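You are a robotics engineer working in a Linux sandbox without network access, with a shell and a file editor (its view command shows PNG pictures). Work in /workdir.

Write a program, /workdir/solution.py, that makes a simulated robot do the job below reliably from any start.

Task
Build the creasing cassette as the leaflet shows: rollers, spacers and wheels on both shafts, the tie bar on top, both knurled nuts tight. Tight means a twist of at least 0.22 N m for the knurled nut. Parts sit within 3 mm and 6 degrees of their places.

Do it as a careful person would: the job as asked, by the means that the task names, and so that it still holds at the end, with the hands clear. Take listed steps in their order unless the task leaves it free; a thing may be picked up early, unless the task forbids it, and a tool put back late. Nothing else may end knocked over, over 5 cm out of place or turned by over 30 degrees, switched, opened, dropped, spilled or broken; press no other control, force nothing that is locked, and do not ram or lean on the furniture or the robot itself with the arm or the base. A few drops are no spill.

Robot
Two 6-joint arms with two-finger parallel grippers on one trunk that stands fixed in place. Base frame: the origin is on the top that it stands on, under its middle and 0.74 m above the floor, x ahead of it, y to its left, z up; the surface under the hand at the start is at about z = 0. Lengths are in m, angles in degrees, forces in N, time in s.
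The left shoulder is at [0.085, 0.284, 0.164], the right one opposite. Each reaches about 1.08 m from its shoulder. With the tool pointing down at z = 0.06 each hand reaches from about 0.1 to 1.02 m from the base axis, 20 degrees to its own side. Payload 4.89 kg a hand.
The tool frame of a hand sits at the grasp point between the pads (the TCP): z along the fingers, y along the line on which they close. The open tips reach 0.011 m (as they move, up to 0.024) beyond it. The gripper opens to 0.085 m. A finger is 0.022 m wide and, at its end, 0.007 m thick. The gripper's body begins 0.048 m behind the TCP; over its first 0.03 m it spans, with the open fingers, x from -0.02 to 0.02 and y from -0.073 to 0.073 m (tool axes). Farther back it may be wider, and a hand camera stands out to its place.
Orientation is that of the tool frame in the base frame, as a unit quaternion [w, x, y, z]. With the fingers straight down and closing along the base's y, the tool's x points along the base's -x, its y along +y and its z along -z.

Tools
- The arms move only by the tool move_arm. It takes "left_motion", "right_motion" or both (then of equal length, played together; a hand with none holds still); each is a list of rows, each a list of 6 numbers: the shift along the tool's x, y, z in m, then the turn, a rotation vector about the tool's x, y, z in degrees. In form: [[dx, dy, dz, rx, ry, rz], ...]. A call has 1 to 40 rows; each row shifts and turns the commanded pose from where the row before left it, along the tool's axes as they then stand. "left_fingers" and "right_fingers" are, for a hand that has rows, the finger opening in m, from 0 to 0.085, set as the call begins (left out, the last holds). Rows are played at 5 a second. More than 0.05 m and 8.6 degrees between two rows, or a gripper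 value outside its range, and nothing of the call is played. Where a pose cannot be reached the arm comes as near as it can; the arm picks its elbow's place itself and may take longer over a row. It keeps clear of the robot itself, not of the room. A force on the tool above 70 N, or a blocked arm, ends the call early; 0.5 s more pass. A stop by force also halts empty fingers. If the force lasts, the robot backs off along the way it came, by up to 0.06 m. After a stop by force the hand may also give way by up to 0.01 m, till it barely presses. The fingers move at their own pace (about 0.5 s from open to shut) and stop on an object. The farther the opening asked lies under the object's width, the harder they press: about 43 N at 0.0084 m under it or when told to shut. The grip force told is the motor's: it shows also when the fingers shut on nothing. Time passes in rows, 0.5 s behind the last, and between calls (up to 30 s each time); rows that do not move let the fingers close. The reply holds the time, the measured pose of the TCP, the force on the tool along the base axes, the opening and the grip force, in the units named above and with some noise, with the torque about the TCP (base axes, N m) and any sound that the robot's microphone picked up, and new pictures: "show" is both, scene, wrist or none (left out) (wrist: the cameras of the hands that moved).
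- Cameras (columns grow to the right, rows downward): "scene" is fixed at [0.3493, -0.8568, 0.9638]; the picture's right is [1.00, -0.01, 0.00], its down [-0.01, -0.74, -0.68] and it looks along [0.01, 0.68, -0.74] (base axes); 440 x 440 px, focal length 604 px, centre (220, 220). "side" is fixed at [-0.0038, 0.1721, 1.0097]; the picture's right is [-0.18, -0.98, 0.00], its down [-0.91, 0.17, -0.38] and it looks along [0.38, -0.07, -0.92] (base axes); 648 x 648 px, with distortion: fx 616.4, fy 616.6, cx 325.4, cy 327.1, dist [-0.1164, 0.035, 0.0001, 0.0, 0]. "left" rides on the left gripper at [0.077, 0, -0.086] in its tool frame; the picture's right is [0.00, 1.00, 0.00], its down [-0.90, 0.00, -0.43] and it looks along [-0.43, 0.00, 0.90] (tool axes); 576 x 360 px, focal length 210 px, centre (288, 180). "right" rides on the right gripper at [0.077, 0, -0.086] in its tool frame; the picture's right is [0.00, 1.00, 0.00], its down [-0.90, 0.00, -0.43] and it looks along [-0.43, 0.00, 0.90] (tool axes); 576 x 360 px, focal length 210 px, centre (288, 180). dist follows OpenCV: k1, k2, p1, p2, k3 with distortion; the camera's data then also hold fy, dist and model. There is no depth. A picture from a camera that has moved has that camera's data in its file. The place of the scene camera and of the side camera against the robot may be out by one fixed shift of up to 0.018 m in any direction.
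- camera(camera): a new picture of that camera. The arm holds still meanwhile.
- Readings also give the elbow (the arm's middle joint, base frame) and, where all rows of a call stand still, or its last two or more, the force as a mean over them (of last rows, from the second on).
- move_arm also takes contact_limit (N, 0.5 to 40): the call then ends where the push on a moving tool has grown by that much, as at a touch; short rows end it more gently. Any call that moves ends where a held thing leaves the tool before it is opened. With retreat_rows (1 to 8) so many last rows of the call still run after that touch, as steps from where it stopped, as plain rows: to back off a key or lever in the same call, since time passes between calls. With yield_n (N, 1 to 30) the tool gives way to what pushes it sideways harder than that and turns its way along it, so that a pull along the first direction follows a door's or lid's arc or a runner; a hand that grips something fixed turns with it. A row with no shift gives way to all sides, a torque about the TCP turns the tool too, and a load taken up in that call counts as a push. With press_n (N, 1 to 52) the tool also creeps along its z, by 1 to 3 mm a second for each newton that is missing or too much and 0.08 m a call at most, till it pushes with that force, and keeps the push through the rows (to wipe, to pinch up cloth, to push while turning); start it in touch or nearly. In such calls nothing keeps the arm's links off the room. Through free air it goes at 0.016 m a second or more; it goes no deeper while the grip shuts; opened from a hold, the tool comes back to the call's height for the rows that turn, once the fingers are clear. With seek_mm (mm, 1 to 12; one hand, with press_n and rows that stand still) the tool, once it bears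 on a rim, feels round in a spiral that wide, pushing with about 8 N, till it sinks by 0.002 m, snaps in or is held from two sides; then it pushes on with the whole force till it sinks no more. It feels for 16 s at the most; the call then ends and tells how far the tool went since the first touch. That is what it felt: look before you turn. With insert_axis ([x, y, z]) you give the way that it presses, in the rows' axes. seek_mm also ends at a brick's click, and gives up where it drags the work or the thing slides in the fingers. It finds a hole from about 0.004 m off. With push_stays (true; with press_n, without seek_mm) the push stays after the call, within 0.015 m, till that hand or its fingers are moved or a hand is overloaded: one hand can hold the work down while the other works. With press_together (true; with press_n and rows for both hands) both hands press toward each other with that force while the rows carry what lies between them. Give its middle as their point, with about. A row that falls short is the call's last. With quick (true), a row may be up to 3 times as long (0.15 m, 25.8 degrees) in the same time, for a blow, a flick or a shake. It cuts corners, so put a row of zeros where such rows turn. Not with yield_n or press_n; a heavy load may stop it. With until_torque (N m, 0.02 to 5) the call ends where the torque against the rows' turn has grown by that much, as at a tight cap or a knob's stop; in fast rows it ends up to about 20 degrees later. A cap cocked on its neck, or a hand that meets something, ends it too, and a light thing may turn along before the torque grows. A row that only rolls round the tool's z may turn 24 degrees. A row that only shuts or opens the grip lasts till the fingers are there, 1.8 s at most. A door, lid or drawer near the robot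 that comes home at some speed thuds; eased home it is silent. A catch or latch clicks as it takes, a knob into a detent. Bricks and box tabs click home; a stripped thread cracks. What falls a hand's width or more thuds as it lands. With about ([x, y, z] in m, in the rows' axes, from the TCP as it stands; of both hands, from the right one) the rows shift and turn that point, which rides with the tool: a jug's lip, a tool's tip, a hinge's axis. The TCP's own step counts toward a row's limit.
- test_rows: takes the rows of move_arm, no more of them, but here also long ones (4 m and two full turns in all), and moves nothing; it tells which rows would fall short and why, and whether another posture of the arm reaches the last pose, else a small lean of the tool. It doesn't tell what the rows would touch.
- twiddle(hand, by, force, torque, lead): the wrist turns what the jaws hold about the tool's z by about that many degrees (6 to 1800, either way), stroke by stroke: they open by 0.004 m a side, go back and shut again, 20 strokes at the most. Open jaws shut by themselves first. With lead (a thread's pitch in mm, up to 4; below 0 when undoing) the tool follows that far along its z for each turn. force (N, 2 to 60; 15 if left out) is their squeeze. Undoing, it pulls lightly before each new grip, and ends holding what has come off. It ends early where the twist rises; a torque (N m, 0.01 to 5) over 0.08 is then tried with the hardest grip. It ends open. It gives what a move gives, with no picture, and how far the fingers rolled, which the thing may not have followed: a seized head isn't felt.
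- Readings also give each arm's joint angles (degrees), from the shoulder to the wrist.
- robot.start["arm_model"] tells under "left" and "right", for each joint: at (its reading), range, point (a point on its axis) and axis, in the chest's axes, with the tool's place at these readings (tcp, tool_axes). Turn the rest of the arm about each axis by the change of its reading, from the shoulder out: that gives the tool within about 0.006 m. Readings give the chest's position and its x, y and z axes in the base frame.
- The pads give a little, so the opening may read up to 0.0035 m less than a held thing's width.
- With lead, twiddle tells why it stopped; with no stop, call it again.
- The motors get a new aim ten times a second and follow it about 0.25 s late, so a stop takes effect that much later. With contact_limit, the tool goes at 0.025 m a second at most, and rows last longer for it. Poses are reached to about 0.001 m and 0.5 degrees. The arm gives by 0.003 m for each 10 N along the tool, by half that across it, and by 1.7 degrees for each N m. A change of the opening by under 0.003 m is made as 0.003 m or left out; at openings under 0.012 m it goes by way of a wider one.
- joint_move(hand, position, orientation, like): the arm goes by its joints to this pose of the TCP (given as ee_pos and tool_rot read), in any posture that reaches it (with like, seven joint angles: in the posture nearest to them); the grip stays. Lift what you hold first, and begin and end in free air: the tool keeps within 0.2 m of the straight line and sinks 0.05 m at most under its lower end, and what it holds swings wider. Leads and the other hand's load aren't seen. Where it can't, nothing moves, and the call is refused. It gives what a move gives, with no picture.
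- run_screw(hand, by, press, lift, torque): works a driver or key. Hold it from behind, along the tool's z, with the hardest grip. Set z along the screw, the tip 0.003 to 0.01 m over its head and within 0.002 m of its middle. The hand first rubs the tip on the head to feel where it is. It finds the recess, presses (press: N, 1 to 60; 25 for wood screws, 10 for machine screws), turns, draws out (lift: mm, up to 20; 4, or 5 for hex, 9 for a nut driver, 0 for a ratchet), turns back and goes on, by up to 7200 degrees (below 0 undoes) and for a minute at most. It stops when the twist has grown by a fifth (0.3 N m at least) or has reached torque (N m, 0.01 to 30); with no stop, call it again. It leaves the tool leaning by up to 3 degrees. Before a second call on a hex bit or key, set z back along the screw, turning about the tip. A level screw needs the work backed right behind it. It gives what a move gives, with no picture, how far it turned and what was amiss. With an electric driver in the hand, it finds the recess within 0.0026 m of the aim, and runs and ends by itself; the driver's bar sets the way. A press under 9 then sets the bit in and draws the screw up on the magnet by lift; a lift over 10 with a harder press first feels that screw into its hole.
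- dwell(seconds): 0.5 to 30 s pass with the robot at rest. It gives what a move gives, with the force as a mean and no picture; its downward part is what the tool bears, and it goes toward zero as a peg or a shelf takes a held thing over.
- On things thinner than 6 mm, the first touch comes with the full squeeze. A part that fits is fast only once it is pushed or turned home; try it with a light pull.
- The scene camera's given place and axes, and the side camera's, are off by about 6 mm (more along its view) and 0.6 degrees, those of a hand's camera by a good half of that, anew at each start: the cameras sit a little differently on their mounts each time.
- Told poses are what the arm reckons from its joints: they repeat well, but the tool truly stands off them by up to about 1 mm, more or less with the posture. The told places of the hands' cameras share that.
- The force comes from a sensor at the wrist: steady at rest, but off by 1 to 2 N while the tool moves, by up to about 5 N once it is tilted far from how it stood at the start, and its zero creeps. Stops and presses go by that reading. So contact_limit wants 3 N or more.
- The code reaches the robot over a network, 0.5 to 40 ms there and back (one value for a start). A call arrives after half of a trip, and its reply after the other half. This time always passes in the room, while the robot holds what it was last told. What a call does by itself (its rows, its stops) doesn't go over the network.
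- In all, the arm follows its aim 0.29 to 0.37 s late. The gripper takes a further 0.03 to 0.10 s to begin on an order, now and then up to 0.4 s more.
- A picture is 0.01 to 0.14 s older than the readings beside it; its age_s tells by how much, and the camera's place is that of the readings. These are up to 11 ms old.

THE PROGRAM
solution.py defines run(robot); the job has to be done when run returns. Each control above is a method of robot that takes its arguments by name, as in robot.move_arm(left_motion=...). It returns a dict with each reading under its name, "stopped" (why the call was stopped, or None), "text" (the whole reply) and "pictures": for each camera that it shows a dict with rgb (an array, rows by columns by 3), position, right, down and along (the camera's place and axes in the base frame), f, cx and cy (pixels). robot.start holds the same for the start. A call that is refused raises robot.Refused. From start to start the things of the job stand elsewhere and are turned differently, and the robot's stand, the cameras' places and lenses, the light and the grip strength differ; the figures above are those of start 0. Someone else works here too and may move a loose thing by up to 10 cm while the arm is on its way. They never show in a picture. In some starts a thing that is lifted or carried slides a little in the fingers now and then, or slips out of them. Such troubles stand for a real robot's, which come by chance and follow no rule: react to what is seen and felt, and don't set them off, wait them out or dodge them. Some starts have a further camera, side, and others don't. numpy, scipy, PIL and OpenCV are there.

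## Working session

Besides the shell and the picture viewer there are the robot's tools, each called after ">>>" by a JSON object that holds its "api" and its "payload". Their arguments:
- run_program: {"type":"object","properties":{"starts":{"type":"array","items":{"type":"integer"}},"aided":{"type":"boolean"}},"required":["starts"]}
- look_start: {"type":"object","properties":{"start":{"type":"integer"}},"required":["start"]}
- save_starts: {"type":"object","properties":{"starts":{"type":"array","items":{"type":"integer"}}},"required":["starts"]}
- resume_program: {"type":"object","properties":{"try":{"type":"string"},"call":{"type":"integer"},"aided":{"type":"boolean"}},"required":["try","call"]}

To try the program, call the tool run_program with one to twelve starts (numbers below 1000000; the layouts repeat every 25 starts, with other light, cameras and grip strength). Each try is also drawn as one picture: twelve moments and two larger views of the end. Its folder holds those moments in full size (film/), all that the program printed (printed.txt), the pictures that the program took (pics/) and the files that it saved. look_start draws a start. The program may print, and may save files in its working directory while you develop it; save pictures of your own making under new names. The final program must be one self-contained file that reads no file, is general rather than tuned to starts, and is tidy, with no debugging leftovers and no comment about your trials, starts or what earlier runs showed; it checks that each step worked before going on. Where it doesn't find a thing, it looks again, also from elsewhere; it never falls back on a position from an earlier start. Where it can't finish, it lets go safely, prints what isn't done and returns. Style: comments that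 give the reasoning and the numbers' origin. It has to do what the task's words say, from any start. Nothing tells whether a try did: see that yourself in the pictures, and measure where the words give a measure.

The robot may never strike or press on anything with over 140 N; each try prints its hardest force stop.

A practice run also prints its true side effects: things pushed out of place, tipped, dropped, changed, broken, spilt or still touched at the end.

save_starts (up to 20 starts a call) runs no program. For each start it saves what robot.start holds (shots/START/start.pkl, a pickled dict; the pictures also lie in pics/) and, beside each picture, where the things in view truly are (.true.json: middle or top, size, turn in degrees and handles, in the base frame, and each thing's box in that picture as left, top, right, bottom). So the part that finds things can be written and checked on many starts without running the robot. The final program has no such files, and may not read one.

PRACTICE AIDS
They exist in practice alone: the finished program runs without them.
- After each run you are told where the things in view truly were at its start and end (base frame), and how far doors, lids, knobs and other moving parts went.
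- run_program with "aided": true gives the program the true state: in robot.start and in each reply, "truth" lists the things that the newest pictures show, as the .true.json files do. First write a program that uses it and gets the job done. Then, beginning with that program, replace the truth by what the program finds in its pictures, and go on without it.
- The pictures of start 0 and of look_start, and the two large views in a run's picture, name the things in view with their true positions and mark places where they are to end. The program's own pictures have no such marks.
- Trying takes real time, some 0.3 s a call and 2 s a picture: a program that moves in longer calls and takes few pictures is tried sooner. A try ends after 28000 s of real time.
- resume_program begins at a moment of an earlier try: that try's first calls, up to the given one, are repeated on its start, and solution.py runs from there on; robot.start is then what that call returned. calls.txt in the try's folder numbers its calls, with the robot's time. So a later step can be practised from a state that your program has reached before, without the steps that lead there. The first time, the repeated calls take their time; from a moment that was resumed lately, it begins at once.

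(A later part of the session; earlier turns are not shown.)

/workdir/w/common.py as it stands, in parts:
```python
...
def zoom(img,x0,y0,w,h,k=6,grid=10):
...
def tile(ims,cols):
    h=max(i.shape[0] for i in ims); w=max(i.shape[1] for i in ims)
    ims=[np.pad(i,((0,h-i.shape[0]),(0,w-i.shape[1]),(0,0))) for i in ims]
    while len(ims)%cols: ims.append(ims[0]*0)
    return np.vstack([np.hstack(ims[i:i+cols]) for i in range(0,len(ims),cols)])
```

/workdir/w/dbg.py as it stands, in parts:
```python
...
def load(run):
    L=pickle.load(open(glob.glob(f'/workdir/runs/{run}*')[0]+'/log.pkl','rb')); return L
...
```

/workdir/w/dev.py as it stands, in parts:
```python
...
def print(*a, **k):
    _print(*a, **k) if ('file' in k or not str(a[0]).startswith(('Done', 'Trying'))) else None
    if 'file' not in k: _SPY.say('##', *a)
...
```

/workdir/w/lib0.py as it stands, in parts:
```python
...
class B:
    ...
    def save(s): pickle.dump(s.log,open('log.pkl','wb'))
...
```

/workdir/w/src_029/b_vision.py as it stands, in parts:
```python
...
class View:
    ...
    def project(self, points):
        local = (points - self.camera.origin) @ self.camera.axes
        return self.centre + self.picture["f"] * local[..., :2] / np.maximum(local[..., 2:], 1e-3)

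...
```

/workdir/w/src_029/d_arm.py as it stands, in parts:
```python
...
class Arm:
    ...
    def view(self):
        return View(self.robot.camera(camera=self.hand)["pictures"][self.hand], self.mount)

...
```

View /workdir/runs/029_start69/film.png

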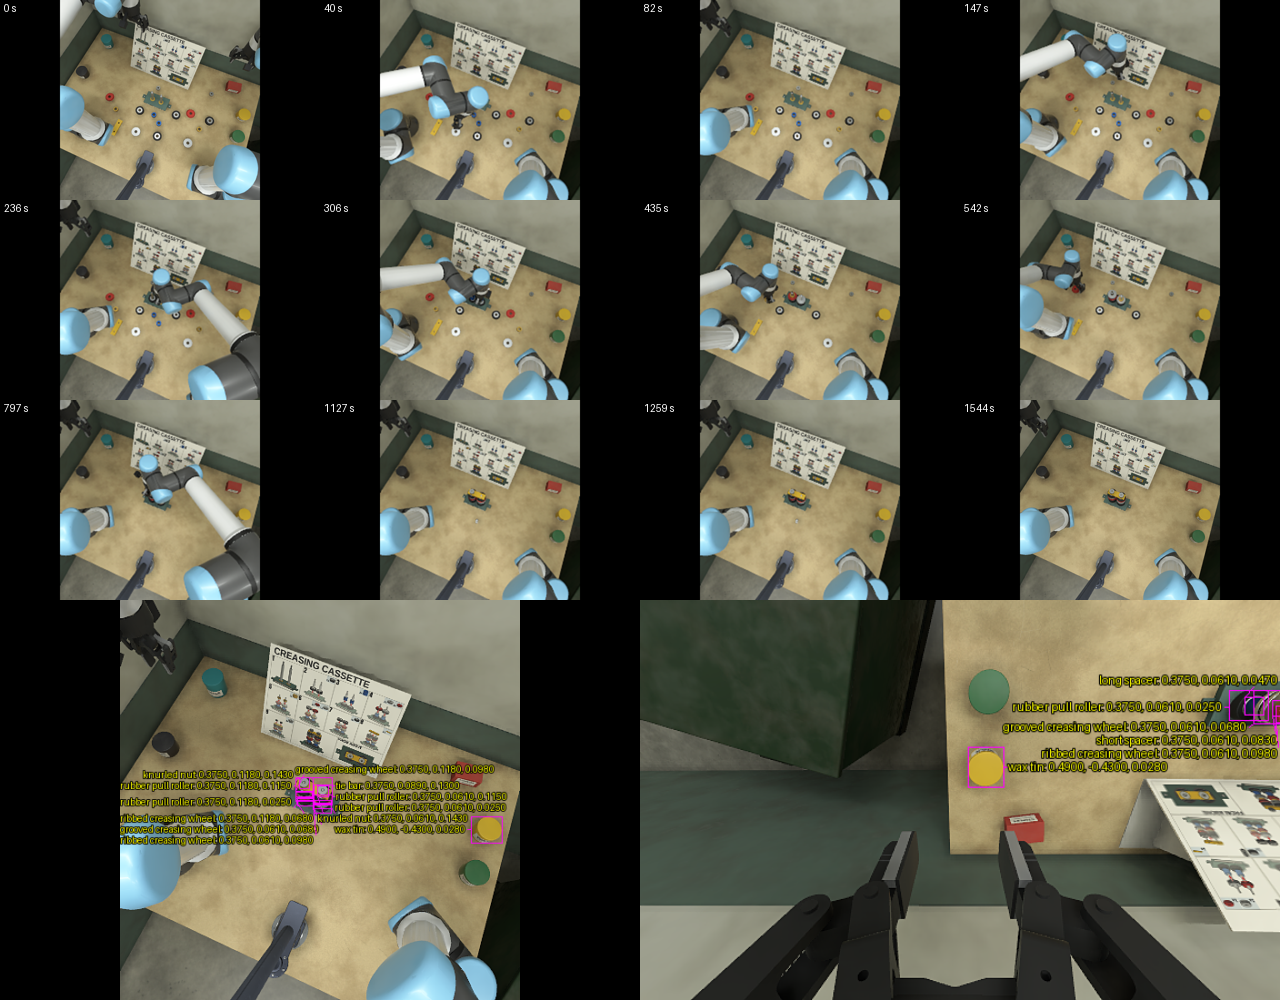

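```bash
cd /workdir; sed -n 520,670p runs/029_start69/trace.txt | grep -v 'PIC\|views_from' | cut -c1-200; cat w/t12.py; cat w/dbg.py
```

```text
466 call_in/park/travel/move [2] t 1128.1 [0.4197, -0.4803, 0.4199] F [0.5, 0.5, 0.9] T 0.0 gap 0.0851 0.2  
467 TEST left_motion row 8, 9, 10, 11, 12, 13, 14, 15 (row 8: the arm would meet the robot's body; short by 0.108 m and 10.
468 TEST left_motion row 8, 9, 10, 11, 12, 13, 14, 15 (row 8: the arm would meet the robot's body; short by 0.073 m and 7.0
469 TEST left_motion row 8, 9, 10, 11, 12, 13, 14, 15 (row 8: the arm would meet the robot's body; short by 0.115 m and 11.
470 TEST left_motion row 8, 9, 10, 11, 12, 13, 14, 15 (row 8: the arm would meet the robot's body; short by 0.078 m and 7.0
471 TEST right_motion  row 7, 8, 9, 10, 11, 12, 13, 14, 15, 16 (row 7: the arm would meet the other arm; short by 0.038 m an
472 TEST left_motion row 8, 9, 10, 11, 12, 13, 14, 15 (row 8: the arm would meet the robot's body; short by 0.115 m and 11.
473 TEST left_motion row 8, 9, 10, 11, 12, 13, 14, 15 (row 8: the arm would meet the robot's body; short by 0.108 m and 10.
474 TEST right_motion  row 8, 9, 10, 11, 12, 13, 14 (row 8: the arm would meet the robot's body; short by 0.071 m and 9.0 de
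475 TEST left_motion row 8, 9, 10, 11, 12, 13, 14 (row 8: the arm would meet the robot's body; short by 0.07 m and 6.0 degr
476 TEST right_motion  row 7, 8, 9, 10, 11, 12, 13, 14, 15, 16 (row 7: the arm would meet the other arm; short by 0.027 m an
477 TEST right_motion  row 7, 8, 9, 10, 11, 12, 13, 14, 15, 16 (row 7: the arm would meet the other arm; short by 0.041 m an
478 TEST right_motion  row 7, 8, 9, 10, 11, 12, 13, 14, 15, 16 (row 7: the arm would meet the other arm; short by 0.028 m an
479 TEST left_motion row 8, 9, 10, 11, 12, 13, 14 (row 8: the arm would meet the robot's body; short by 0.067 m and 21.0 de
480 TEST left_motion row 8, 9, 10, 11, 12, 13, 14, 15 (row 8: the arm would meet the robot's body; short by 0.073 m and 7.0
481 TEST right_motion  row 7, 8, 9, 10, 11, 12, 13, 14, 15, 16 (row 7: the arm would meet the other arm; short by 0.038 m an
482 TEST left_motion row 8, 9, 10, 11, 12, 13, 14, 15 (row 8: the arm would meet the robot's body; short by 0.078 m and 7.0
483 TEST right_motion  row 7, 8, 9, 10, 11, 12, 13, 14, 15, 16 (row 7: the arm would meet the other arm; short by 0.027 m an
484 TEST right_motion  row 7, 8, 9, 10, 11, 12, 13, 14, 15, 16 (row 7: the arm would meet the other arm; short by 0.041 m an
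485 TEST right_motion  row 7, 8, 9, 10, 11, 12, 13, 14, 15, 16 (row 7: the arm would meet the other arm; short by 0.028 m an
486 TEST right_motion  row 7, 8, 9, 10, 11, 12, 13, 14, 15, 16 (row 7: the arm would meet the other arm; short by 0.033 m an
487 TEST right_motion  row 8, 9, 10, 11, 12, 13, 14 (row 8: the arm would meet the robot's body; short by 0.071 m and 9.0 de
488 TEST left_motion row 8, 9, 10, 11, 12, 13, 14 (row 8: the arm would meet the robot's body; short by 0.07 m and 6.0 degr
489 TEST right_motion  row 7, 8, 9, 10, 11, 12, 13, 14, 15, 16 (row 7: the arm would meet the other arm; short by 0.027 m an
490 TEST left_motion row 8, 9, 10, 11, 12, 13, 14 (row 8: the arm would meet the robot's body; short by 0.067 m and 21.0 de
491 TEST right_motion  row 7, 8, 9, 10, 11, 12, 13, 14, 15, 16 (row 7: the arm would meet the other arm; short by 0.033 m an
492 TEST right_motion  row 7, 8, 9, 10, 11, 12, 13, 14, 15, 16 (row 7: the arm would meet the other arm; short by 0.027 m an
   >> plan None
508 call_in/park/travel/move [18] t 1151.5 [0.4191, -0.4806, 0.4194] F [0.3, 0.6, 0.6] T -0.02 gap 0.0851 0.0  
509 TEST left_motion row 8, 9, 10, 11, 12, 13, 14, 15 (row 8: the arm would meet the robot's body; short by 0.108 m and 10.
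510 TEST left_motion row 8, 9, 10, 11, 12, 13, 14, 15 (row 8: the arm would meet the robot's body; short by 0.073 m and 7.0
511 TEST left_motion row 8, 9, 10, 11, 12, 13, 14, 15 (row 8: the arm would meet the robot's body; short by 0.115 m and 11.
512 TEST left_motion row 8, 9, 10, 11, 12, 13, 14, 15 (row 8: the arm would meet the robot's body; short by 0.078 m and 7.0
513 TEST right_motion  row 7, 8, 9, 10, 11, 12, 13, 14, 15, 16 (row 7: the arm would meet the other arm; short by 0.038 m an
514 TEST left_motion row 8, 9, 10, 11, 12, 13, 14, 15 (row 8: the arm would meet the robot's body; short by 0.115 m and 11.
515 TEST left_motion row 8, 9, 10, 11, 12, 13, 14, 15 (row 8: the arm would meet the robot's body; short by 0.108 m and 10.
516 TEST right_motion  row 8, 9, 10, 11, 12, 13, 14 (row 8: the arm would meet the robot's body; short by 0.07 m and 9.0 deg
517 TEST left_motion row 8, 9, 10, 11, 12, 13, 14 (row 8: the arm would meet the robot's body; short by 0.07 m and 6.0 degr
518 TEST right_motion  row 7, 8, 9, 10, 11, 12, 13, 14, 15, 16 (row 7: the arm would meet the other arm; short by 0.028 m an
519 TEST right_motion  row 7, 8, 9, 10, 11, 12, 13, 14, 15, 16 (row 7: the arm would meet the other arm; short by 0.041 m an
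520 TEST right_motion  row 7, 8, 9, 10, 11, 12, 13, 14, 15, 16 (row 7: the arm would meet the other arm; short by 0.03 m and
521 TEST left_motion row 8, 9, 10, 11, 12, 13, 14 (row 8: the arm would meet the robot's body; short by 0.067 m and 21.0 de
522 TEST left_motion row 8, 9, 10, 11, 12, 13, 14, 15 (row 8: the arm would meet the robot's body; short by 0.073 m and 7.0
523 TEST right_motion  row 7, 8, 9, 10, 11, 12, 13, 14, 15, 16 (row 7: the arm would meet the other arm; short by 0.038 m an
524 TEST left_motion row 8, 9, 10, 11, 12, 13, 14, 15 (row 8: the arm would meet the robot's body; short by 0.078 m and 7.0
525 TEST right_motion  row 7, 8, 9, 10, 11, 12, 13, 14, 15, 16 (row 7: the arm would meet the other arm; short by 0.028 m an
526 TEST right_motion  row 7, 8, 9, 10, 11, 12, 13, 14, 15, 16 (row 7: the arm would meet the other arm; short by 0.041 m an
527 TEST right_motion  row 7, 8, 9, 10, 11, 12, 13, 14, 15, 16 (row 7: the arm would meet the other arm; short by 0.03 m and
528 TEST right_motion  row 7, 8, 9, 10, 11, 12, 13, 14, 15, 16 (row 7: the arm would meet the other arm; short by 0.035 m an
529 TEST right_motion  row 8, 9, 10, 11, 12, 13, 14 (row 8: the arm would meet the robot's body; short by 0.07 m and 9.0 deg
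530 TEST left_motion row 8, 9, 10, 11, 12, 13, 14 (row 8: the arm would meet the robot's body; short by 0.07 m and 6.0 degr
531 TEST right_motion  row 7, 8, 9, 10, 11, 12, 13, 14, 15, 16 (row 7: the arm would meet the other arm; short by 0.028 m an
532 TEST left_motion row 8, 9, 10, 11, 12, 13, 14 (row 8: the arm would meet the robot's body; short by 0.067 m and 21.0 de
533 TEST right_motion  row 7, 8, 9, 10, 11, 12, 13, 14, 15, 16 (row 7: the arm would meet the other arm; short by 0.035 m an
534 TEST right_motion  row 7, 8, 9, 10, 11, 12, 13, 14, 15, 16 (row 7: the arm would meet the other arm; short by 0.028 m an
   >> plan None
   >> plan None
550 call_in/park/travel/move [18] t 1174.8 [0.4205, 0.4794, 0.4202] F [0.0, -0.3, -0.6] T -0.02 gap 0.0851 0.0  
   >> add_stray 9 knurled nut 15 views 14s knurled nut [0.2546 0.0354 0.0113] lean 24
567 call_in/park/travel/move [16] t 1214.1 [0.4203, -0.4798, 0.42] F [0.1, 0.6, 0.7] T -0.02 gap 0.0851 0.2  
   >> plan left knurled nut [0.2546 0.0354 0.0113] lean 24 turn -165 tilt 0 level_at 22 along 0 spare 0.016 clear 0.0232
569 fetch/take/travel/move [24, 0.0472] t 1220.3 [0.2541, 0.0346, 0.0941] F [-0.4, 0.2, -0.1] T 0.01 gap 0.0473 0.0  
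570 fetch/take/travel/move [2, 0.0472] t 1221.4 [0.2552, 0.0349, 0.092] F [-0.6, -0.2, 0.1] T 0.02 gap 0.0473 0.0  
## Trying again: the knurled nut isn't where it was
572 recover/rise/move [4] t 1223.5 [0.2559, 0.035, 0.2198] F [-0.2, 0.2, -1.0] T -0.01 gap 0.0473 0.1  
   >> add_stray 10 knurled nut 6 views 13s knurled nut [0.2549 0.0388 0.013 ] lean 86
591 call_in/park/travel/move [16] t 1259.3 [0.4199, 0.4788, 0.422] F [0.2, -0.2, -0.4] T -0.01 gap 0.0851 0.0  
592 call_in/park/travel/move [2] t 1260.4 [0.4204, 0.4801, 0.4199] F [-0.1, -0.4, 0.0] T 0.0 gap 0.0851 0.1  
   >> plan right knurled nut [0.2549 0.0388 0.013 ] lean 86 turn 0 tilt -25 level_at 61 along 0 spare 0.016 clear 0.0208
594 fetch/take/travel/move [24, 0.0445] t 1266.4 [0.265, 0.0101, 0.0944] F [-0.4, 0.7, 0.0] T -0.05 gap 0.0451 0.0  
595 fetch/take/travel/move [2, 0.0445] t 1267.5 [0.2622, 0.0093, 0.0959] F [-0.3, 0.7, -0.2] T -0.04 gap 0.0451 0.2  
597 add/fetch/take/move [2] t 1269.5 [0.2547, 0.0338, 0.0715] F [0.0, 0.5, 0.1] T -0.03 gap 0.0451 0.1  
598 add/fetch/take/move [2, 8.0] t 1271.8 [0.2547, 0.0335, 0.0376] F [-0.4, 0.6, -0.2] T -0.05 gap 0.0451 0.1  
599 add/fetch/take/set_fingers [3, 0.0185] t 1273.3 [0.2547, 0.0337, 0.0378] F [-0.5, 0.5, 0.2] T -0.01 gap 0.028 21.1  
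   >> take seat [-0.0011 -0.      0.0274]
601 fetch/set_down/travel/move [21] t 1278.6 [0.2, 0.0671, 0.061] F [1.6, 1.6, 3.6] T -0.1 gap 0.028 20.6  
602 add/fetch/set_down [2, 8.0] t 1281.2 [0.1997, 0.0669, 0.0227] F [1.7, 1.1, 5.8] T -0.08 gap 0.028 20.5 stopped in row 2 (right hand): the force on the tool changed by as much as was asked 
603 fetch/set_down/let_go/set_fingers [3, 0.0445] t 1282.7 [0.1997, 0.0669, 0.0227] F [1.3, 1.1, 4.1] T -0.08 gap 0.0444 0.2  
604 fetch/set_down/rise/move [6] t 1284.6 [0.1997, 0.0673, 0.2198] F [2.2, 1.6, 3.7] T -0.18 gap 0.0444 0.1  
605 call_in/park/travel/move [21] t 1290.6 [0.4204, -0.4786, 0.4219] F [0.4, 0.4, 0.9] T -0.03 gap 0.0444 0.0  
606 call_in/park/travel/move [2] t 1291.7 [0.4211, -0.4795, 0.4199] F [0.4, 0.4, 0.7] T -0.03 gap 0.0444 0.2  
   >> plan left knurled nut [0.1936 0.0462 0.0075] lean 0 turn -150 tilt 0 level_at 0 along 0 spare 0.016 clear 0.0788
608 fetch/take/travel/move [20, 0.0445] t 1297.1 [0.1923, 0.0474, 0.0873] F [0.3, -0.6, -0.1] T 0.01 gap 0.0451 0.1  
609 fetch/take/travel/move [2, 0.0445] t 1298.2 [0.1941, 0.0458, 0.0883] F [0.2, 0.2, -0.3] T -0.01 gap 0.0451 0.1  
611 add/fetch/take/move [2] t 1300.3 [0.1943, 0.0487, 0.0626] F [0.2, -0.4, 0.0] T 0.0 gap 0.0451 0.0  
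612 add/fetch/take/move [2, 8.0] t 1302.6 [0.1942, 0.0492, 0.0278] F [0.6, 0.2, 0.1] T 0.01 gap 0.0451 0.1  
613 add/fetch/take/set_fingers [3, 0.0185] t 1304.1 [0.194, 0.0492, 0.0279] F [-0.3, 0.3, 0.2] T 0.0 gap 0.0283 22.7  
   >> take seat [-0.0004 -0.      0.0279]
614 add/travel/move [13] t 1307.4 [0.3753, 0.0637, 0.2122] F [0.0, 0.2, -0.1] T 0.01 gap 0.0283 23.3  
   >> inspect seat [-0.0002 -0.      0.0279]
616 add/move [2] t 1308.6 [0.3737, 0.0632, 0.1821] F [-0.6, -0.5, -0.2] T -0.01 gap 0.0283 22.9  
617 add/screw_on/feel_on [3, 8.0, 3] t 1315.2 [0.375, 0.0632, 0.1706] F [-1.4, -0.4, 0.3] T 0.02 gap 0.028 22.4 stopped in row 3 (left hand): it sank and bears again, or is held from two sides 
   >> feel_on left knurled nut on plate [-0.0281 -0.0003  0.1427]
618 add/screw_on/twiddle ['left', 1800.0, 1.5, 0.15] t 1380.5 [0.3744, 0.0619, 0.1661] F [-0.2, 0.1, -0.4] T -0.01 gap 0.0423 0.0  ['fingers rolled: 990.0']
619 add/screw_on/move [2] t 1381.6 [0.3746, 0.0618, 0.1672] F [-0.2, 0.2, -0.5] T -0.01 gap 0.0423 0.1  
620 add/screw_on/twiddle ['left', 1339.2067, 1.5, 0.15] t 1444.3 [0.3749, 0.0619, 0.1629] F [-0.1, 0.1, 0.0] T 0.0 gap 0.0423 0.1  ['fingers rolled: 900.0']
621 add/screw_on/move [2] t 1445.4 [0.3749, 0.0619, 0.1629] F [-0.3, -0.1, 0.0] T 0.0 gap 0.0423 0.1  
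622 add/screw_on/twiddle ['left', 439.2067, 1.5, 0.15] t 1480.9 [0.375, 0.0619, 0.1614] F [-0.6, -0.4, 0.1] T -0.02 gap 0.0423 0.0 the twist at the wrist rose to the torque asked for ['fingers rolled:
623 add/sits/move [3, 0.085] t 1482.2 [0.3749, 0.0619, 0.2095] F [-0.3, -0.4, -0.1] T -0.02 gap 0.0851 0.1  
## Done: knurled nut (right)
625 tighten/twist_home/travel/move [10, 0.0445] t 1485.6 [0.3738, 0.1184, 0.1879] F [-0.1, -0.1, 0.5] T 0.0 gap 0.0451 0.0  
626 tighten/twist_home/move [2, 8.0] t 1487.5 [0.3744, 0.1193, 0.1623] F [-0.4, 0.3, 0.1] T -0.01 gap 0.0451 0.1  
627 tighten/twist_home/set_fingers [3, 0.0] t 1489.0 [0.3745, 0.1194, 0.1624] F [0.0, 0.3, 0.5] T 0.04 gap 0.0283 24.8  
from t9 import *
import sys
for run in sys.argv[1:]:
    S=pickle.load(open(f'/workdir/runs/{run}/strays.pkl','rb'))
    prev=None
    for n in range(len(S)):
        if len(S[n]["views"])>7 and n+1<len(S) and S[n+1]['views'][0]==S[n]['views'][0]: continue
        b,k,vs,idx,L=case(run,n)
        known=[p for p in b.parts+b.built if p.kind is k and p.sure]
        T=[(tuple(map(float,c)),x.get('tilt')) for c,x in tr(L,idx,k.name).items() if all(np.linalg.norm(np.array(c)-p.centre)>0.008 for p in known)]
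        t=time.time(); r=b.add_stray(k,vs); p=b.parts[-1] if r else None
        err=min([np.linalg.norm(np.array(c)-p.centre) for c,_ in T]+[9]) if p else None
        print(run[4:],n,k.name[:12],len(vs),'truth',T,'->',p and (p.centre.round(3),round(np.degrees(np.arccos(min(1,abs(p.place.axes[2,2])))))), '' if err is None else 'ok' if err<0.004 else f'BAD {err:.3f}',f'{time.time()-t:.0f}s',flush=True)
import sys,time,dataclasses
from common import *
exec(open('src/a_head.py').read()+open('src/b_vision.py').read()+open('src/c_bench.py').read()+open('src/d_arm.py').read()+open('src/e_job.py').read())
np.set_printoptions(precision=4,suppress=True,linewidth=200)
def load(run):
    L=pickle.load(open(glob.glob(f'/workdir/runs/{run}*')[0]+'/log.pkl','rb')); return L
def view(L,i): return View(L[i][2],L[i][3]['mount'])
def draw(v,items,k=3,crop=None):
    im=cv2.resize(v.picture['rgb'],None,fx=k,fy=k,interpolation=cv2.INTER_CUBIC).copy()
    for kind,place in items:
        for u in v.project(place.carry(outline(kind)[0])): cv2.circle(im,tuple(np.rint((u+.5)*k-.5).astype(int).tolist()),1,(255,0,255),-1)
    if crop: x,y,w,h=[c*k for c in crop]; im=im[y:y+h,x:x+w]
    return im
```

```bash
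cd /workdir; ls runs/029_start69/pics | sed -n 1,8p; ls runs/029_start69/pics | wc -l
```

```text
000_left.json
000_left.png
000_right.json
000_right.png
000_scene.json
000_scene.png
000_side.json
000_side.png
256
```

```bash
cd /workdir/w; cat t9.py; cat dev.py; cat common.py
```

```text
from dbg import *
KINDS={k.name:k for k in (*ROUND_KINDS,BAR,PLATE)}
_L={}
def case(run,n):
    if run not in _L: _L[run]=load(run),pickle.load(open(f'/workdir/runs/{run}/strays.pkl','rb'))
    L,S=_L[run]; r=S[n]
    b=Bench(); b.bare=np.unpackbits(r['bare'])[:b.bare.size].reshape(b.bare.shape).astype(bool)
    mk=lambda ps:[Part(KINDS[k],Place(o,a),e) for k,o,a,e in ps]
    b.parts=mk(r['parts']); b.built=mk(r['built'])
    return b,KINDS[r['kind']],[view(L,i) for i in r['views']],r['views'],L
def tr(L,idx,name):
    out={}
    for i in idx:
        T=L[i][3]['truth']
        if not T: continue
        th=T['things'] if isinstance(T,dict) and 'things' in T else T
        if isinstance(th,dict): th=sum([v if isinstance(v,list) else v.get('things',[]) for v in th.values()],[])
        for x in th:
            if name in x['name']: out[tuple(np.round(x['centre'],3))]=x
    return out
if __name__=='__main__':
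    for run,n in (('025_start7',2),('025_start7',3),('025_start7',4),('025_start7',9),('025_start12',0),('025_start12',5),('025_start12',9),('025_start3',1),('025_start11',2),('025_start11',3)):
        b,k,vs,idx,L=case(run,n)
        print(run,n,k.name,idx,[ (tuple(map(float,c))) for c in tr(L,idx,k.name)])
    print(list(tr(L,idx,k.name).values())[0])


# ================= DEV ONLY
import pickle as _pk, traceback as _tb, time as _tm
np.set_printoptions(precision=4, suppress=True, linewidth=200)
_LOG = []; _STRAYS = []
class _Spy:
    def __init__(s, r): s._r = r; s.n = 0; s.out = open('trace.txt', 'w'); s.tag = ''
    def say(s, *a): print(*a, file=s.out, flush=True)
    def __getattr__(s, name):
        f = getattr(s._r, name)
        if name in ('start', 'Refused'): return f
        def g(**k):
            s.n += 1
            who = [x.name for x in _tb.extract_stack()[:-1] if x.name not in ('g', 'play', 'w', '<module>', 'run', '_run', 'attempt', '_run_code', '_run_module_as_main', '<lambda>')][-4:]
            r = f(**k)
            if name == 'camera':
                c = k['camera']; _LOG.append(('/'.join(who[-2:]), c, r['pictures'][c], {'mount': _JOB.arms[c == 'left'].mount, 'tool': (_JOB.arms[c == 'left'].tool.origin, _JOB.arms[c == 'left'].tool.axes), 'truth': r.get('truth')}))
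                s.say(s.n, 'PIC', len(_LOG) - 1, c, '/'.join(who))
            elif name == 'test_rows':
                if not r['text'].startswith('every'): s.say(s.n, 'TEST', list(k)[0], r['text'][28:130].replace('\n', ' '))
            else:
                h = k.get('hand') or ('left' if 'left_motion' in k else 'right')
                o = {a: (len(b) if 'motion' in a else round(b, 4) if isinstance(b, float) else b) for a, b in k.items()}
                extra = [l for l in r['text'].split('\n') if 'sound' in l or 'rolled' in l or 'heard' in l or 'microph' in l]
                s.say(s.n, '/'.join(who), list(o.values()), 't', r['clock'], r[h + '_ee_pos'], 'F', r[h + '_wrist_force'], 'T', r[h + '_wrist_torque'][2], 'gap', r[h + '_finger_gap'], r[h + '_grip_force'], (r['stopped'] or '').split('; the commanded')[0], extra or '')
            return r
        return g
def _wrap(cls, name, show):
    f = getattr(cls, name)
    def w(self, *a, **k):
        r = f(self, *a, **k); _SPY.say('   >>', name, show(self, r, *a)); return r
    setattr(cls, name, w)
def _pp(p): return f'{p.kind.name} {p.centre} lean {np.degrees(np.arccos(min(1, abs(p.place.axes[2, 2])))):.0f}'
_wrap(Job, 'survey', lambda j, r: '\n'.join([f'{a.hand} mount {a.mount} plate {a.plate.origin} {a.plate.yaw:.2f}' for a in j.arms] + [f'      {p.kind.name} {p.place.origin} {p.evidence:.2f}' for p in j.bench.parts]))
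_wrap(Job, 'plan', lambda j, g, k: g and f'{g.arm.hand} {_pp(g.part)} turn {g.turn:.0f} tilt {g.tilt} level_at {g.level_at:.0f} along {g.along} spare {g.spare} clear {g.clearance(j.bench.room(g.part)):.4f}')
_wrap(Job, 'take', lambda j, r, g: f'seat {j.hold.seat.origin}')
_wrap(Job, 'inspect', lambda j, r: f'seat {j.hold.seat.origin}')
_wrap(Job, 'feel_on', lambda j, r, *a: f'{j.arm.hand} {j.hold.kind.name} on plate {(j.hold.place(j.arm.tool).origin - j.arm.plate.origin) @ j.arm.plate.axes}')
_as = Bench.add_stray
def _add_stray(b, kind, views):
    pk = lambda ps: [(p.kind.name, p.place.origin, p.place.axes, p.evidence) for p in ps]
    rec = dict(kind=kind.name, bare=np.packbits(b.bare), parts=pk(b.parts), built=pk(b.built), views=[next(i for i, l in enumerate(_LOG) if l[2] is v.picture) for v in views])
    t = _tm.time(); r = _as(b, kind, views); _STRAYS.append(rec)
    _SPY.say('   >> add_stray', len(_STRAYS) - 1, kind.name, len(views), 'views', f'{_tm.time() - t:.0f}s', r and _pp(b.parts[-1])); return r
Bench.add_stray = _add_stray
_init = Job.__init__
def _i(self, robot):
    global _JOB
    _JOB = self; _init(self, robot)
Job.__init__ = _i
_print = print
def print(*a, **k):
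    _print(*a, **k) if ('file' in k or not str(a[0]).startswith(('Done', 'Trying'))) else None
    if 'file' not in k: _SPY.say('##', *a)
_run = run
def run(robot):
    global _SPY
    _SPY = _Spy(robot); t0 = _tm.time()
    try: _run(_SPY)
    finally:
        _pk.dump(_LOG, open('log.pkl', 'wb')); _pk.dump(_STRAYS, open('strays.pkl', 'wb'))
        try: _pk.dump({'bare': _JOB.bench.bare, 'h': _JOB.bench.heights()}, open('map.pkl', 'wb'))
        except Exception: pass
        _print('calls', _SPY.n, 'pics', len(_LOG), 'real', round(_tm.time() - t0))
import pickle, json, numpy as np, cv2, glob, os
def truth(s):
    things={}
    for c in ['side','scene','left','right']:
        f=f'/workdir/shots/{s}/pics/000_{c}.true.json'
        if not os.path.exists(f): continue
        for x in json.load(open(f))['things']: things[(x['name'],tuple(x['centre']))]=x
    return list(things.values())
def start(s): return pickle.load(open(f'/workdir/shots/{s}/start.pkl','rb'))
def proj(c,P):
    d=np.asarray(P,float)-np.asarray(c['position'])
    z=d@np.asarray(c['along']); x=d@np.asarray(c['right'])/z; y=d@np.asarray(c['down'])/z
    if 'dist' in c:
        k1,k2,p1,p2,k3=c['dist']; r2=x*x+y*y; g=1+k1*r2+k2*r2*r2+k3*r2**3
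        x,y=x*g+2*p1*x*y+p2*(r2+2*x*x), y*g+p1*(r2+2*y*y)+2*p2*x*y
    return np.stack([c['cx']+c['f']*x, c['cy']+c.get('fy',c['f'])*y],-1)
def zoom(img,x0,y0,w,h,k=6,grid=10):
    z=cv2.resize(img[y0:y0+h,x0:x0+w],None,fx=k,fy=k,interpolation=cv2.INTER_CUBIC).copy()
    if grid:
        for x in range((x0//grid+1)*grid,x0+w,grid):
            X=int((x-x0)*k); cv2.line(z,(X,0),(X,8),(0,255,255)); 
            if x%(2*grid)==0: cv2.putText(z,str(x),(X-12,20),0,.4,(0,255,255))
        for y in range((y0//grid+1)*grid,y0+h,grid):
            Y=int((y-y0)*k); cv2.line(z,(0,Y),(8,Y),(0,255,255)); cv2.putText(z,str(y),(10,Y+4),0,.4,(0,255,255))
    return z
def save(n,im): cv2.imwrite(f'/workdir/w/{n}.png',np.ascontiguousarray(im[...,::-1]))
def tile(ims,cols):
    h=max(i.shape[0] for i in ims); w=max(i.shape[1] for i in ims)
    ims=[np.pad(i,((0,h-i.shape[0]),(0,w-i.shape[1]),(0,0))) for i in ims]
    while len(ims)%cols: ims.append(ims[0]*0)
    return np.vstack([np.hstack(ims[i:i+cols]) for i in range(0,len(ims),cols)])
```

```bash
cd /workdir/w; cat > t16.py <<'E'
from t9 import *
run='029_start69'
S=pickle.load(open(f'/workdir/runs/{run}/strays.pkl','rb'))
for n,r in enumerate(S):
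    print(n,r['kind'],r['views'],[(k,o.round(3),round(e,2)) for k,o,a,e in r['parts']])
L=load(run)
ims=[]
for i,P in ((70,[0.6063,0.5548,0.015]),(76,[0.5266,-0.0203,0.022]),(82,[0.3965,0.0314,0.0883]),(86,[0.2556,0.039,0.0141]),(93,[0.2556,0.039,0.0141]),(87,[0.2556,0.039,0.0141]),(89,[0.2556,0.039,0.0141]),(92,[0.2556,0.039,0.0141])):
    v=view(L,i); u=v.project(np.array(P)); x,y=np.clip(u.astype(int)-50,0,(476,260))
    z=zoom(v.picture['rgb'],x,y,100,100,3,0); cv2.putText(z,str(i),(5,20),0,.6,(255,0,255),2)
    lab=cv2.resize((v.labels==0).astype(np.uint8)[y:y+100,x:x+100]*255,None,fx=3,fy=3,interpolation=0)
    ims+= [z,np.dstack([lab]*3)]
save('v',tile(ims,4))
E
python3 t16.py
```

```text
0 knurled nut [19, 20, 21, 22] [('rubber pull roller', array([ 0.337, -0.055,  0.   ]), 4.71), ('rubber pull roller', array([ 0.382, -0.258,  0.   ]), 2.66), ('knurled nut', array([ 0.553, -0.213,  0.   ]), 2.86), ('ribbed creasing wheel', array([ 0.38 , -0.134,  0.   ]), 3.11), ('grooved creasing wheel', array([ 0.207, -0.179,  0.   ]), 1.63), ('short spacer', array([ 0.31 , -0.216,  0.   ]), 2.84), ('grooved creasing wheel', array([0.147, 0.128, 0.   ]), 3.91), ('knurled nut', array([ 0.467, -0.434,  0.   ]), 0.12), ('long spacer', array([0.282, 0.07 , 0.   ]), 5.26), ('rubber pull roller', array([0.276, 0.163, 0.   ]), 4.64), ('ribbed creasing wheel', array([0.281, 0.377, 0.   ]), 2.16), ('short spacer', array([0.225, 0.304, 0.   ]), 1.65), ('knurled nut', array([0.732, 0.183, 0.   ]), 0.11), ('knurled nut', array([0.726, 0.134, 0.   ]), 0.06), ('rubber pull roller', array([0.173, 0.001, 0.   ]), 5.58), ('long spacer', array([0.246, 0.022, 0.   ]), 5.29), ('rubber pull roller', array([ 0.631, -0.342,  0.   ]), 0.03), ('tie bar', array([0.126, 0.249, 0.   ]), 1.92), ('knurled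 nut', array([0.376, 0.177, 0.   ]), 0.04)]
1 knurled nut [] [('knurled nut', array([ 0.467, -0.434,  0.   ]), 0.12), ('knurled nut', array([0.732, 0.183, 0.   ]), 0.11), ('knurled nut', array([0.726, 0.134, 0.   ]), 0.06), ('rubber pull roller', array([ 0.631, -0.342,  0.   ]), 0.03)]
2 knurled nut [] [('knurled nut', array([ 0.467, -0.434,  0.   ]), 0.12), ('knurled nut', array([0.732, 0.183, 0.   ]), 0.11), ('knurled nut', array([0.726, 0.134, 0.   ]), 0.06), ('rubber pull roller', array([ 0.631, -0.342,  0.   ]), 0.03)]
3 knurled nut [71, 72, 73, 74, 75] [('knurled nut', array([ 0.467, -0.434,  0.   ]), 0.12), ('knurled nut', array([0.732, 0.183, 0.   ]), 0.11), ('knurled nut', array([0.726, 0.134, 0.   ]), 0.06), ('rubber pull roller', array([ 0.631, -0.342,  0.   ]), 0.03)]
4 knurled nut [77, 78] [('knurled nut', array([ 0.467, -0.434,  0.   ]), 0.12), ('knurled nut', array([0.732, 0.183, 0.   ]), 0.11), ('knurled nut', array([0.726, 0.134, 0.   ]), 0.06), ('rubber pull roller', array([ 0.631, -0.342,  0.   ]), 0.03)]
5 knurled nut [80, 81] [('knurled nut', array([ 0.467, -0.434,  0.   ]), 0.12), ('knurled nut', array([0.732, 0.183, 0.   ]), 0.11), ('knurled nut', array([0.726, 0.134, 0.   ]), 0.06), ('rubber pull roller', array([ 0.631, -0.342,  0.   ]), 0.03)]
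6 knurled nut [83, 84, 85] [('knurled nut', array([ 0.467, -0.434,  0.   ]), 0.12), ('knurled nut', array([0.732, 0.183, 0.   ]), 0.11), ('knurled nut', array([0.726, 0.134, 0.   ]), 0.06), ('rubber pull roller', array([ 0.631, -0.342,  0.   ]), 0.03), ('knurled nut', array([0.377, 0.002, 0.   ]), 0.06)]
7 knurled nut [87, 88, 89, 90, 91, 92] [('knurled nut', array([ 0.467, -0.434,  0.   ]), 0.12), ('knurled nut', array([0.732, 0.183, 0.   ]), 0.11), ('knurled nut', array([0.726, 0.134, 0.   ]), 0.06), ('rubber pull roller', array([ 0.631, -0.342,  0.   ]), 0.03)]
8 knurled nut [94, 95, 96, 97] [('knurled nut', array([ 0.467, -0.434,  0.   ]), 0.12), ('knurled nut', array([0.732, 0.183, 0.   ]), 0.11), ('knurled nut', array([0.726, 0.134, 0.   ]), 0.06), ('rubber pull roller', array([ 0.631, -0.342,  0.   ]), 0.03)]
9 knurled nut [98, 99, 100, 101, 102, 103, 104, 105, 106, 107, 108, 109, 110, 111, 112] [('knurled nut', array([0.732, 0.183, 0.   ]), 0.11), ('knurled nut', array([0.726, 0.134, 0.   ]), 0.06), ('knurled nut', array([ 0.625, -0.349,  0.   ]), 0.06), ('knurled nut', array([ 0.466, -0.434,  0.   ]), 0.29), ('knurled nut', array([0.254, 0.04 , 0.   ]), 0.01), ('knurled nut', array([0.374, 0.005, 0.   ]), 0.09)]
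10 knurled nut [114, 115, 116, 117, 118, 119] [('knurled nut', array([0.732, 0.183, 0.   ]), 0.11), ('knurled nut', array([0.726, 0.134, 0.   ]), 0.06), ('knurled nut', array([ 0.625, -0.349,  0.   ]), 0.06), ('knurled nut', array([ 0.466, -0.434,  0.   ]), 0.29), ('knurled nut', array([0.254, 0.04 , 0.   ]), 0.01)]
```

View /workdir/w/v.png

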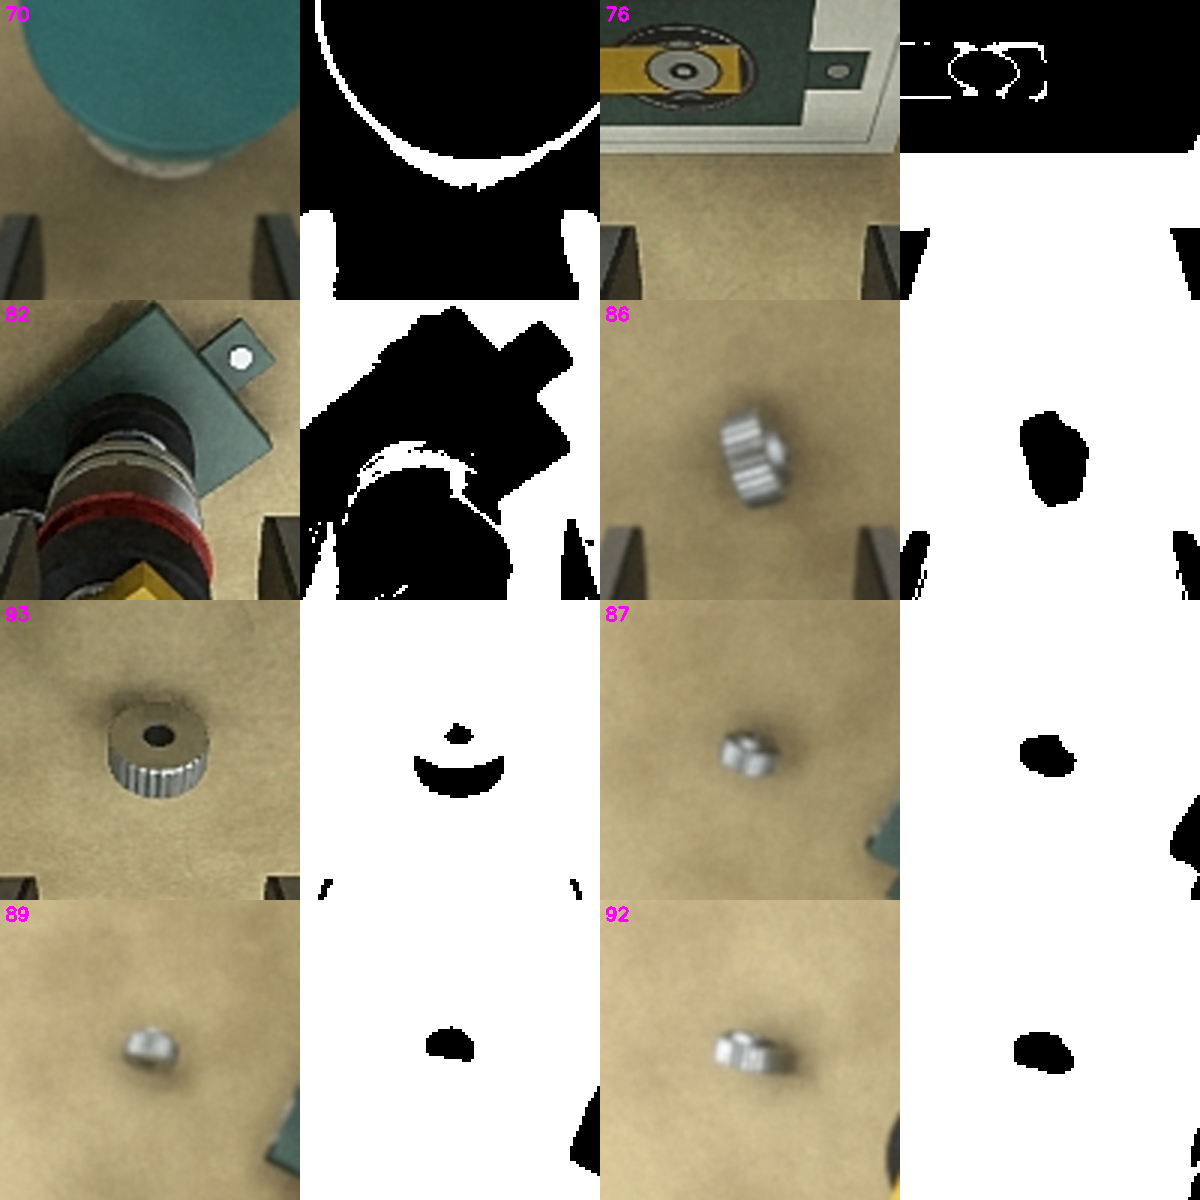

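```bash
cd /workdir/w; cat ed.py; ls ../runs/*/strays.pkl | wc -l; for f in ../runs/*/strays.pkl; do python3 - $f <<'E'
import pickle,sys
S=pickle.load(open(sys.argv[1],'rb'))
if S: print(sys.argv[1].split('/')[2],[(r['kind'][:9],len(r['views'])) for r in S])
E
done; nproc; for r in 026 029; do grep -h -A1 'add_stray' ../runs/${r}_start*/trace.txt | grep add_stray | grep -v False | cut -c1-120; done
```

```text
def sub(f,*pairs):
    s=open('/workdir/w/src/'+f).read()
    for a,b in zip(pairs[::2],pairs[1::2]):
        assert s.count(a)==1,(s.count(a),a)
        s=s.replace(a,b)
    open('/workdir/w/src/'+f,'w').write(s)
30
025_start11 [('rubber pu', 5), ('long spac', 6), ('long spac', 6), ('long spac', 7), ('long spac', 6), ('grooved c', 4), ('rubber pu', 3), ('knurled n', 6)]
025_start12 [('long spac', 4), ('long spac', 5), ('long spac', 10), ('long spac', 15), ('long spac', 20), ('long spac', 25), ('long spac', 5), ('long spac', 10), ('long spac', 15), ('long spac', 20), ('long spac', 2), ('grooved c', 4), ('ribbed cr', 4), ('rubber pu', 6), ('rubber pu', 9), ('rubber pu', 5), ('rubber pu', 5), ('rubber pu', 10), ('rubber pu', 15), ('rubber pu', 20), ('rubber pu', 25), ('rubber pu', 5), ('rubber pu', 10), ('rubber pu', 15), ('rubber pu', 20)]
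025_start13 [('rubber pu', 6), ('ribbed cr', 6), ('short spa', 3)]
025_start3 [('rubber pu', 2), ('long spac', 4), ('long spac', 5), ('long spac', 10), ('long spac', 15), ('long spac', 20), ('long spac', 25), ('ribbed cr', 4), ('short spa', 6), ('ribbed cr', 6), ('tie bar', 4), ('knurled n', 6), ('knurled n', 6)]
025_start4 [('rubber pu', 6), ('rubber pu', 6), ('rubber pu', 6), ('rubber pu', 8), ('grooved c', 3), ('short spa', 3)]
025_start7 [('rubber pu', 3), ('long spac', 2), ('long spac', 6), ('long spac', 3), ('long spac', 2), ('long spac', 2), ('long spac', 7), ('long spac', 12), ('long spac', 17), ('long spac', 22), ('long spac', 5), ('long spac', 10), ('long spac', 15), ('long spac', 20)]
026_start32 [('ribbed cr', 6), ('ribbed cr', 2), ('rubber pu', 6), ('knurled n', 5)]
026_start37 [('long spac', 6), ('long spac', 9), ('long spac', 14), ('long spac', 19), ('long spac', 24), ('long spac', 29), ('long spac', 5), ('long spac', 10), ('grooved c', 5)]
026_start38 [('grooved c', 6)]
026_start39 [('short spa', 6), ('short spa', 6), ('rubber pu', 6)]
026_start41 [('long spac', 4), ('rubber pu', 4)]
026_start43 [('grooved c', 3), ('short spa', 6), ('short spa', 4)]
026_start45 [('long spac', 5), ('knurled n', 6)]
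026_start47 [('long spac', 5)]
026_start49 [('long spac', 2)]
029_start52 [('knurled n', 5)]
029_start53 [('rubber pu', 6)]
029_start54 [('rubber pu', 5)]
029_start58 [('long spac', 5), ('tie bar', 2)]
029_start60 [('long spac', 6)]
029_start67 [('rubber pu', 6)]
029_start69 [('knurled n', 4), ('knurled n', 0), ('knurled n', 0), ('knurled n', 5), ('knurled n', 2), ('knurled n', 2), ('knurled n', 3), ('knurled n', 6), ('knurled n', 4), ('knurled n', 15), ('knurled n', 6)]
2
   >> add_stray 0 ribbed creasing wheel 6 views 1s ribbed creasing wheel [ 0.1693 -0.1312  0.008 ] lean 0
   >> add_stray 2 rubber pull roller 6 views 5s rubber pull roller [ 0.2578 -0.2017  0.009 ] lean 0
   >> add_stray 3 knurled nut 5 views 3s knurled nut [ 0.1881 -0.0736  0.0075] lean 0
   >> add_stray 7 long spacer 10 views 1s long spacer [0.3747 0.0611 0.0465] lean 2
   >> add_stray 8 grooved creasing wheel 5 views 10s grooved creasing wheel [ 0.18   -0.2017  0.008 ] lean 0
   >> add_stray 0 grooved creasing wheel 6 views 12s grooved creasing wheel [ 0.267  -0.0756  0.008 ] lean 0
   >> add_stray 0 short spacer 6 views 1s short spacer [0.2562 0.1777 0.007 ] lean 0
   >> add_stray 1 short spacer 6 views 1s short spacer [0.2637 0.184  0.0151] lean 89
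   >> add_stray 2 rubber pull roller 6 views 6s rubber pull roller [0.3363 0.3198 0.009 ] lean 0
   >> add_stray 0 long spacer 4 views 1s long spacer [0.331 0.308 0.013] lean 0
   >> add_stray 1 rubber pull roller 4 views 15s rubber pull roller [0.4516 0.0616 0.009 ] lean 0
   >> add_stray 0 grooved creasing wheel 3 views 8s grooved creasing wheel [ 0.1237 -0.0329  0.008 ] lean 0
   >> add_stray 1 short spacer 6 views 4s short spacer [0.2273 0.0484 0.007 ] lean 0
   >> add_stray 2 short spacer 4 views 2s short spacer [0.4838 0.2441 0.007 ] lean 0
   >> add_stray 0 long spacer 5 views 1s long spacer [0.3517 0.3013 0.013 ] lean 0
   >> add_stray 1 knurled nut 6 views 7s knurled nut [0.3007 0.1464 0.0075] lean 0
   >> add_stray 0 long spacer 5 views 2s long spacer [0.2314 0.2234 0.013 ] lean 0
   >> add_stray 0 long spacer 2 views 0s long spacer [ 0.4383 -0.2761  0.013 ] lean 0
   >> add_stray 0 knurled nut 5 views 9s knurled nut [ 0.4711 -0.3078  0.0075] lean 0
   >> add_stray 0 rubber pull roller 6 views 24s rubber pull roller [ 0.2378 -0.1805  0.009 ] lean 0
   >> add_stray 0 rubber pull roller 5 views 15s rubber pull roller [0.264  0.3034 0.009 ] lean 0
   >> add_stray 0 long spacer 5 views 1s long spacer [0.1344 0.2686 0.013 ] lean 0
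   >> add_stray 1 tie bar 2 views 1s tie bar [0.5167 0.4284 0.005 ] lean 0
   >> add_stray 0 long spacer 6 views 1s long spacer [0.2133 0.1044 0.013 ] lean 0
   >> add_stray 0 rubber pull roller 6 views 30s rubber pull roller [0.2256 0.0491 0.009 ] lean 0
   >> add_stray 0 knurled nut 4 views 18s knurled nut [0.4807 0.1665 0.0075] lean 0
   >> add_stray 3 knurled nut 5 views 3s knurled nut [ 0.5266 -0.0203  0.0221] lean 63
   >> add_stray 4 knurled nut 2 views 4s knurled nut [ 0.5297 -0.0166  0.0181] lean 73
   >> add_stray 5 knurled nut 2 views 4s knurled nut [0.3965 0.0314 0.0883] lean 87
   >> add_stray 6 knurled nut 3 views 5s knurled nut [0.2557 0.0383 0.009 ] lean 20
   >> add_stray 7 knurled nut 6 views 14s knurled nut [0.2556 0.039  0.0141] lean 85
   >> add_stray 8 knurled nut 4 views 7s knurled nut [-0.0223  0.0367  0.0279] lean 89
   >> add_stray 9 knurled nut 15 views 14s knurled nut [0.2546 0.0354 0.0113] lean 24
   >> add_stray 10 knurled nut 6 views 13s knurled nut [0.2549 0.0388 0.013 ] lean 86
```

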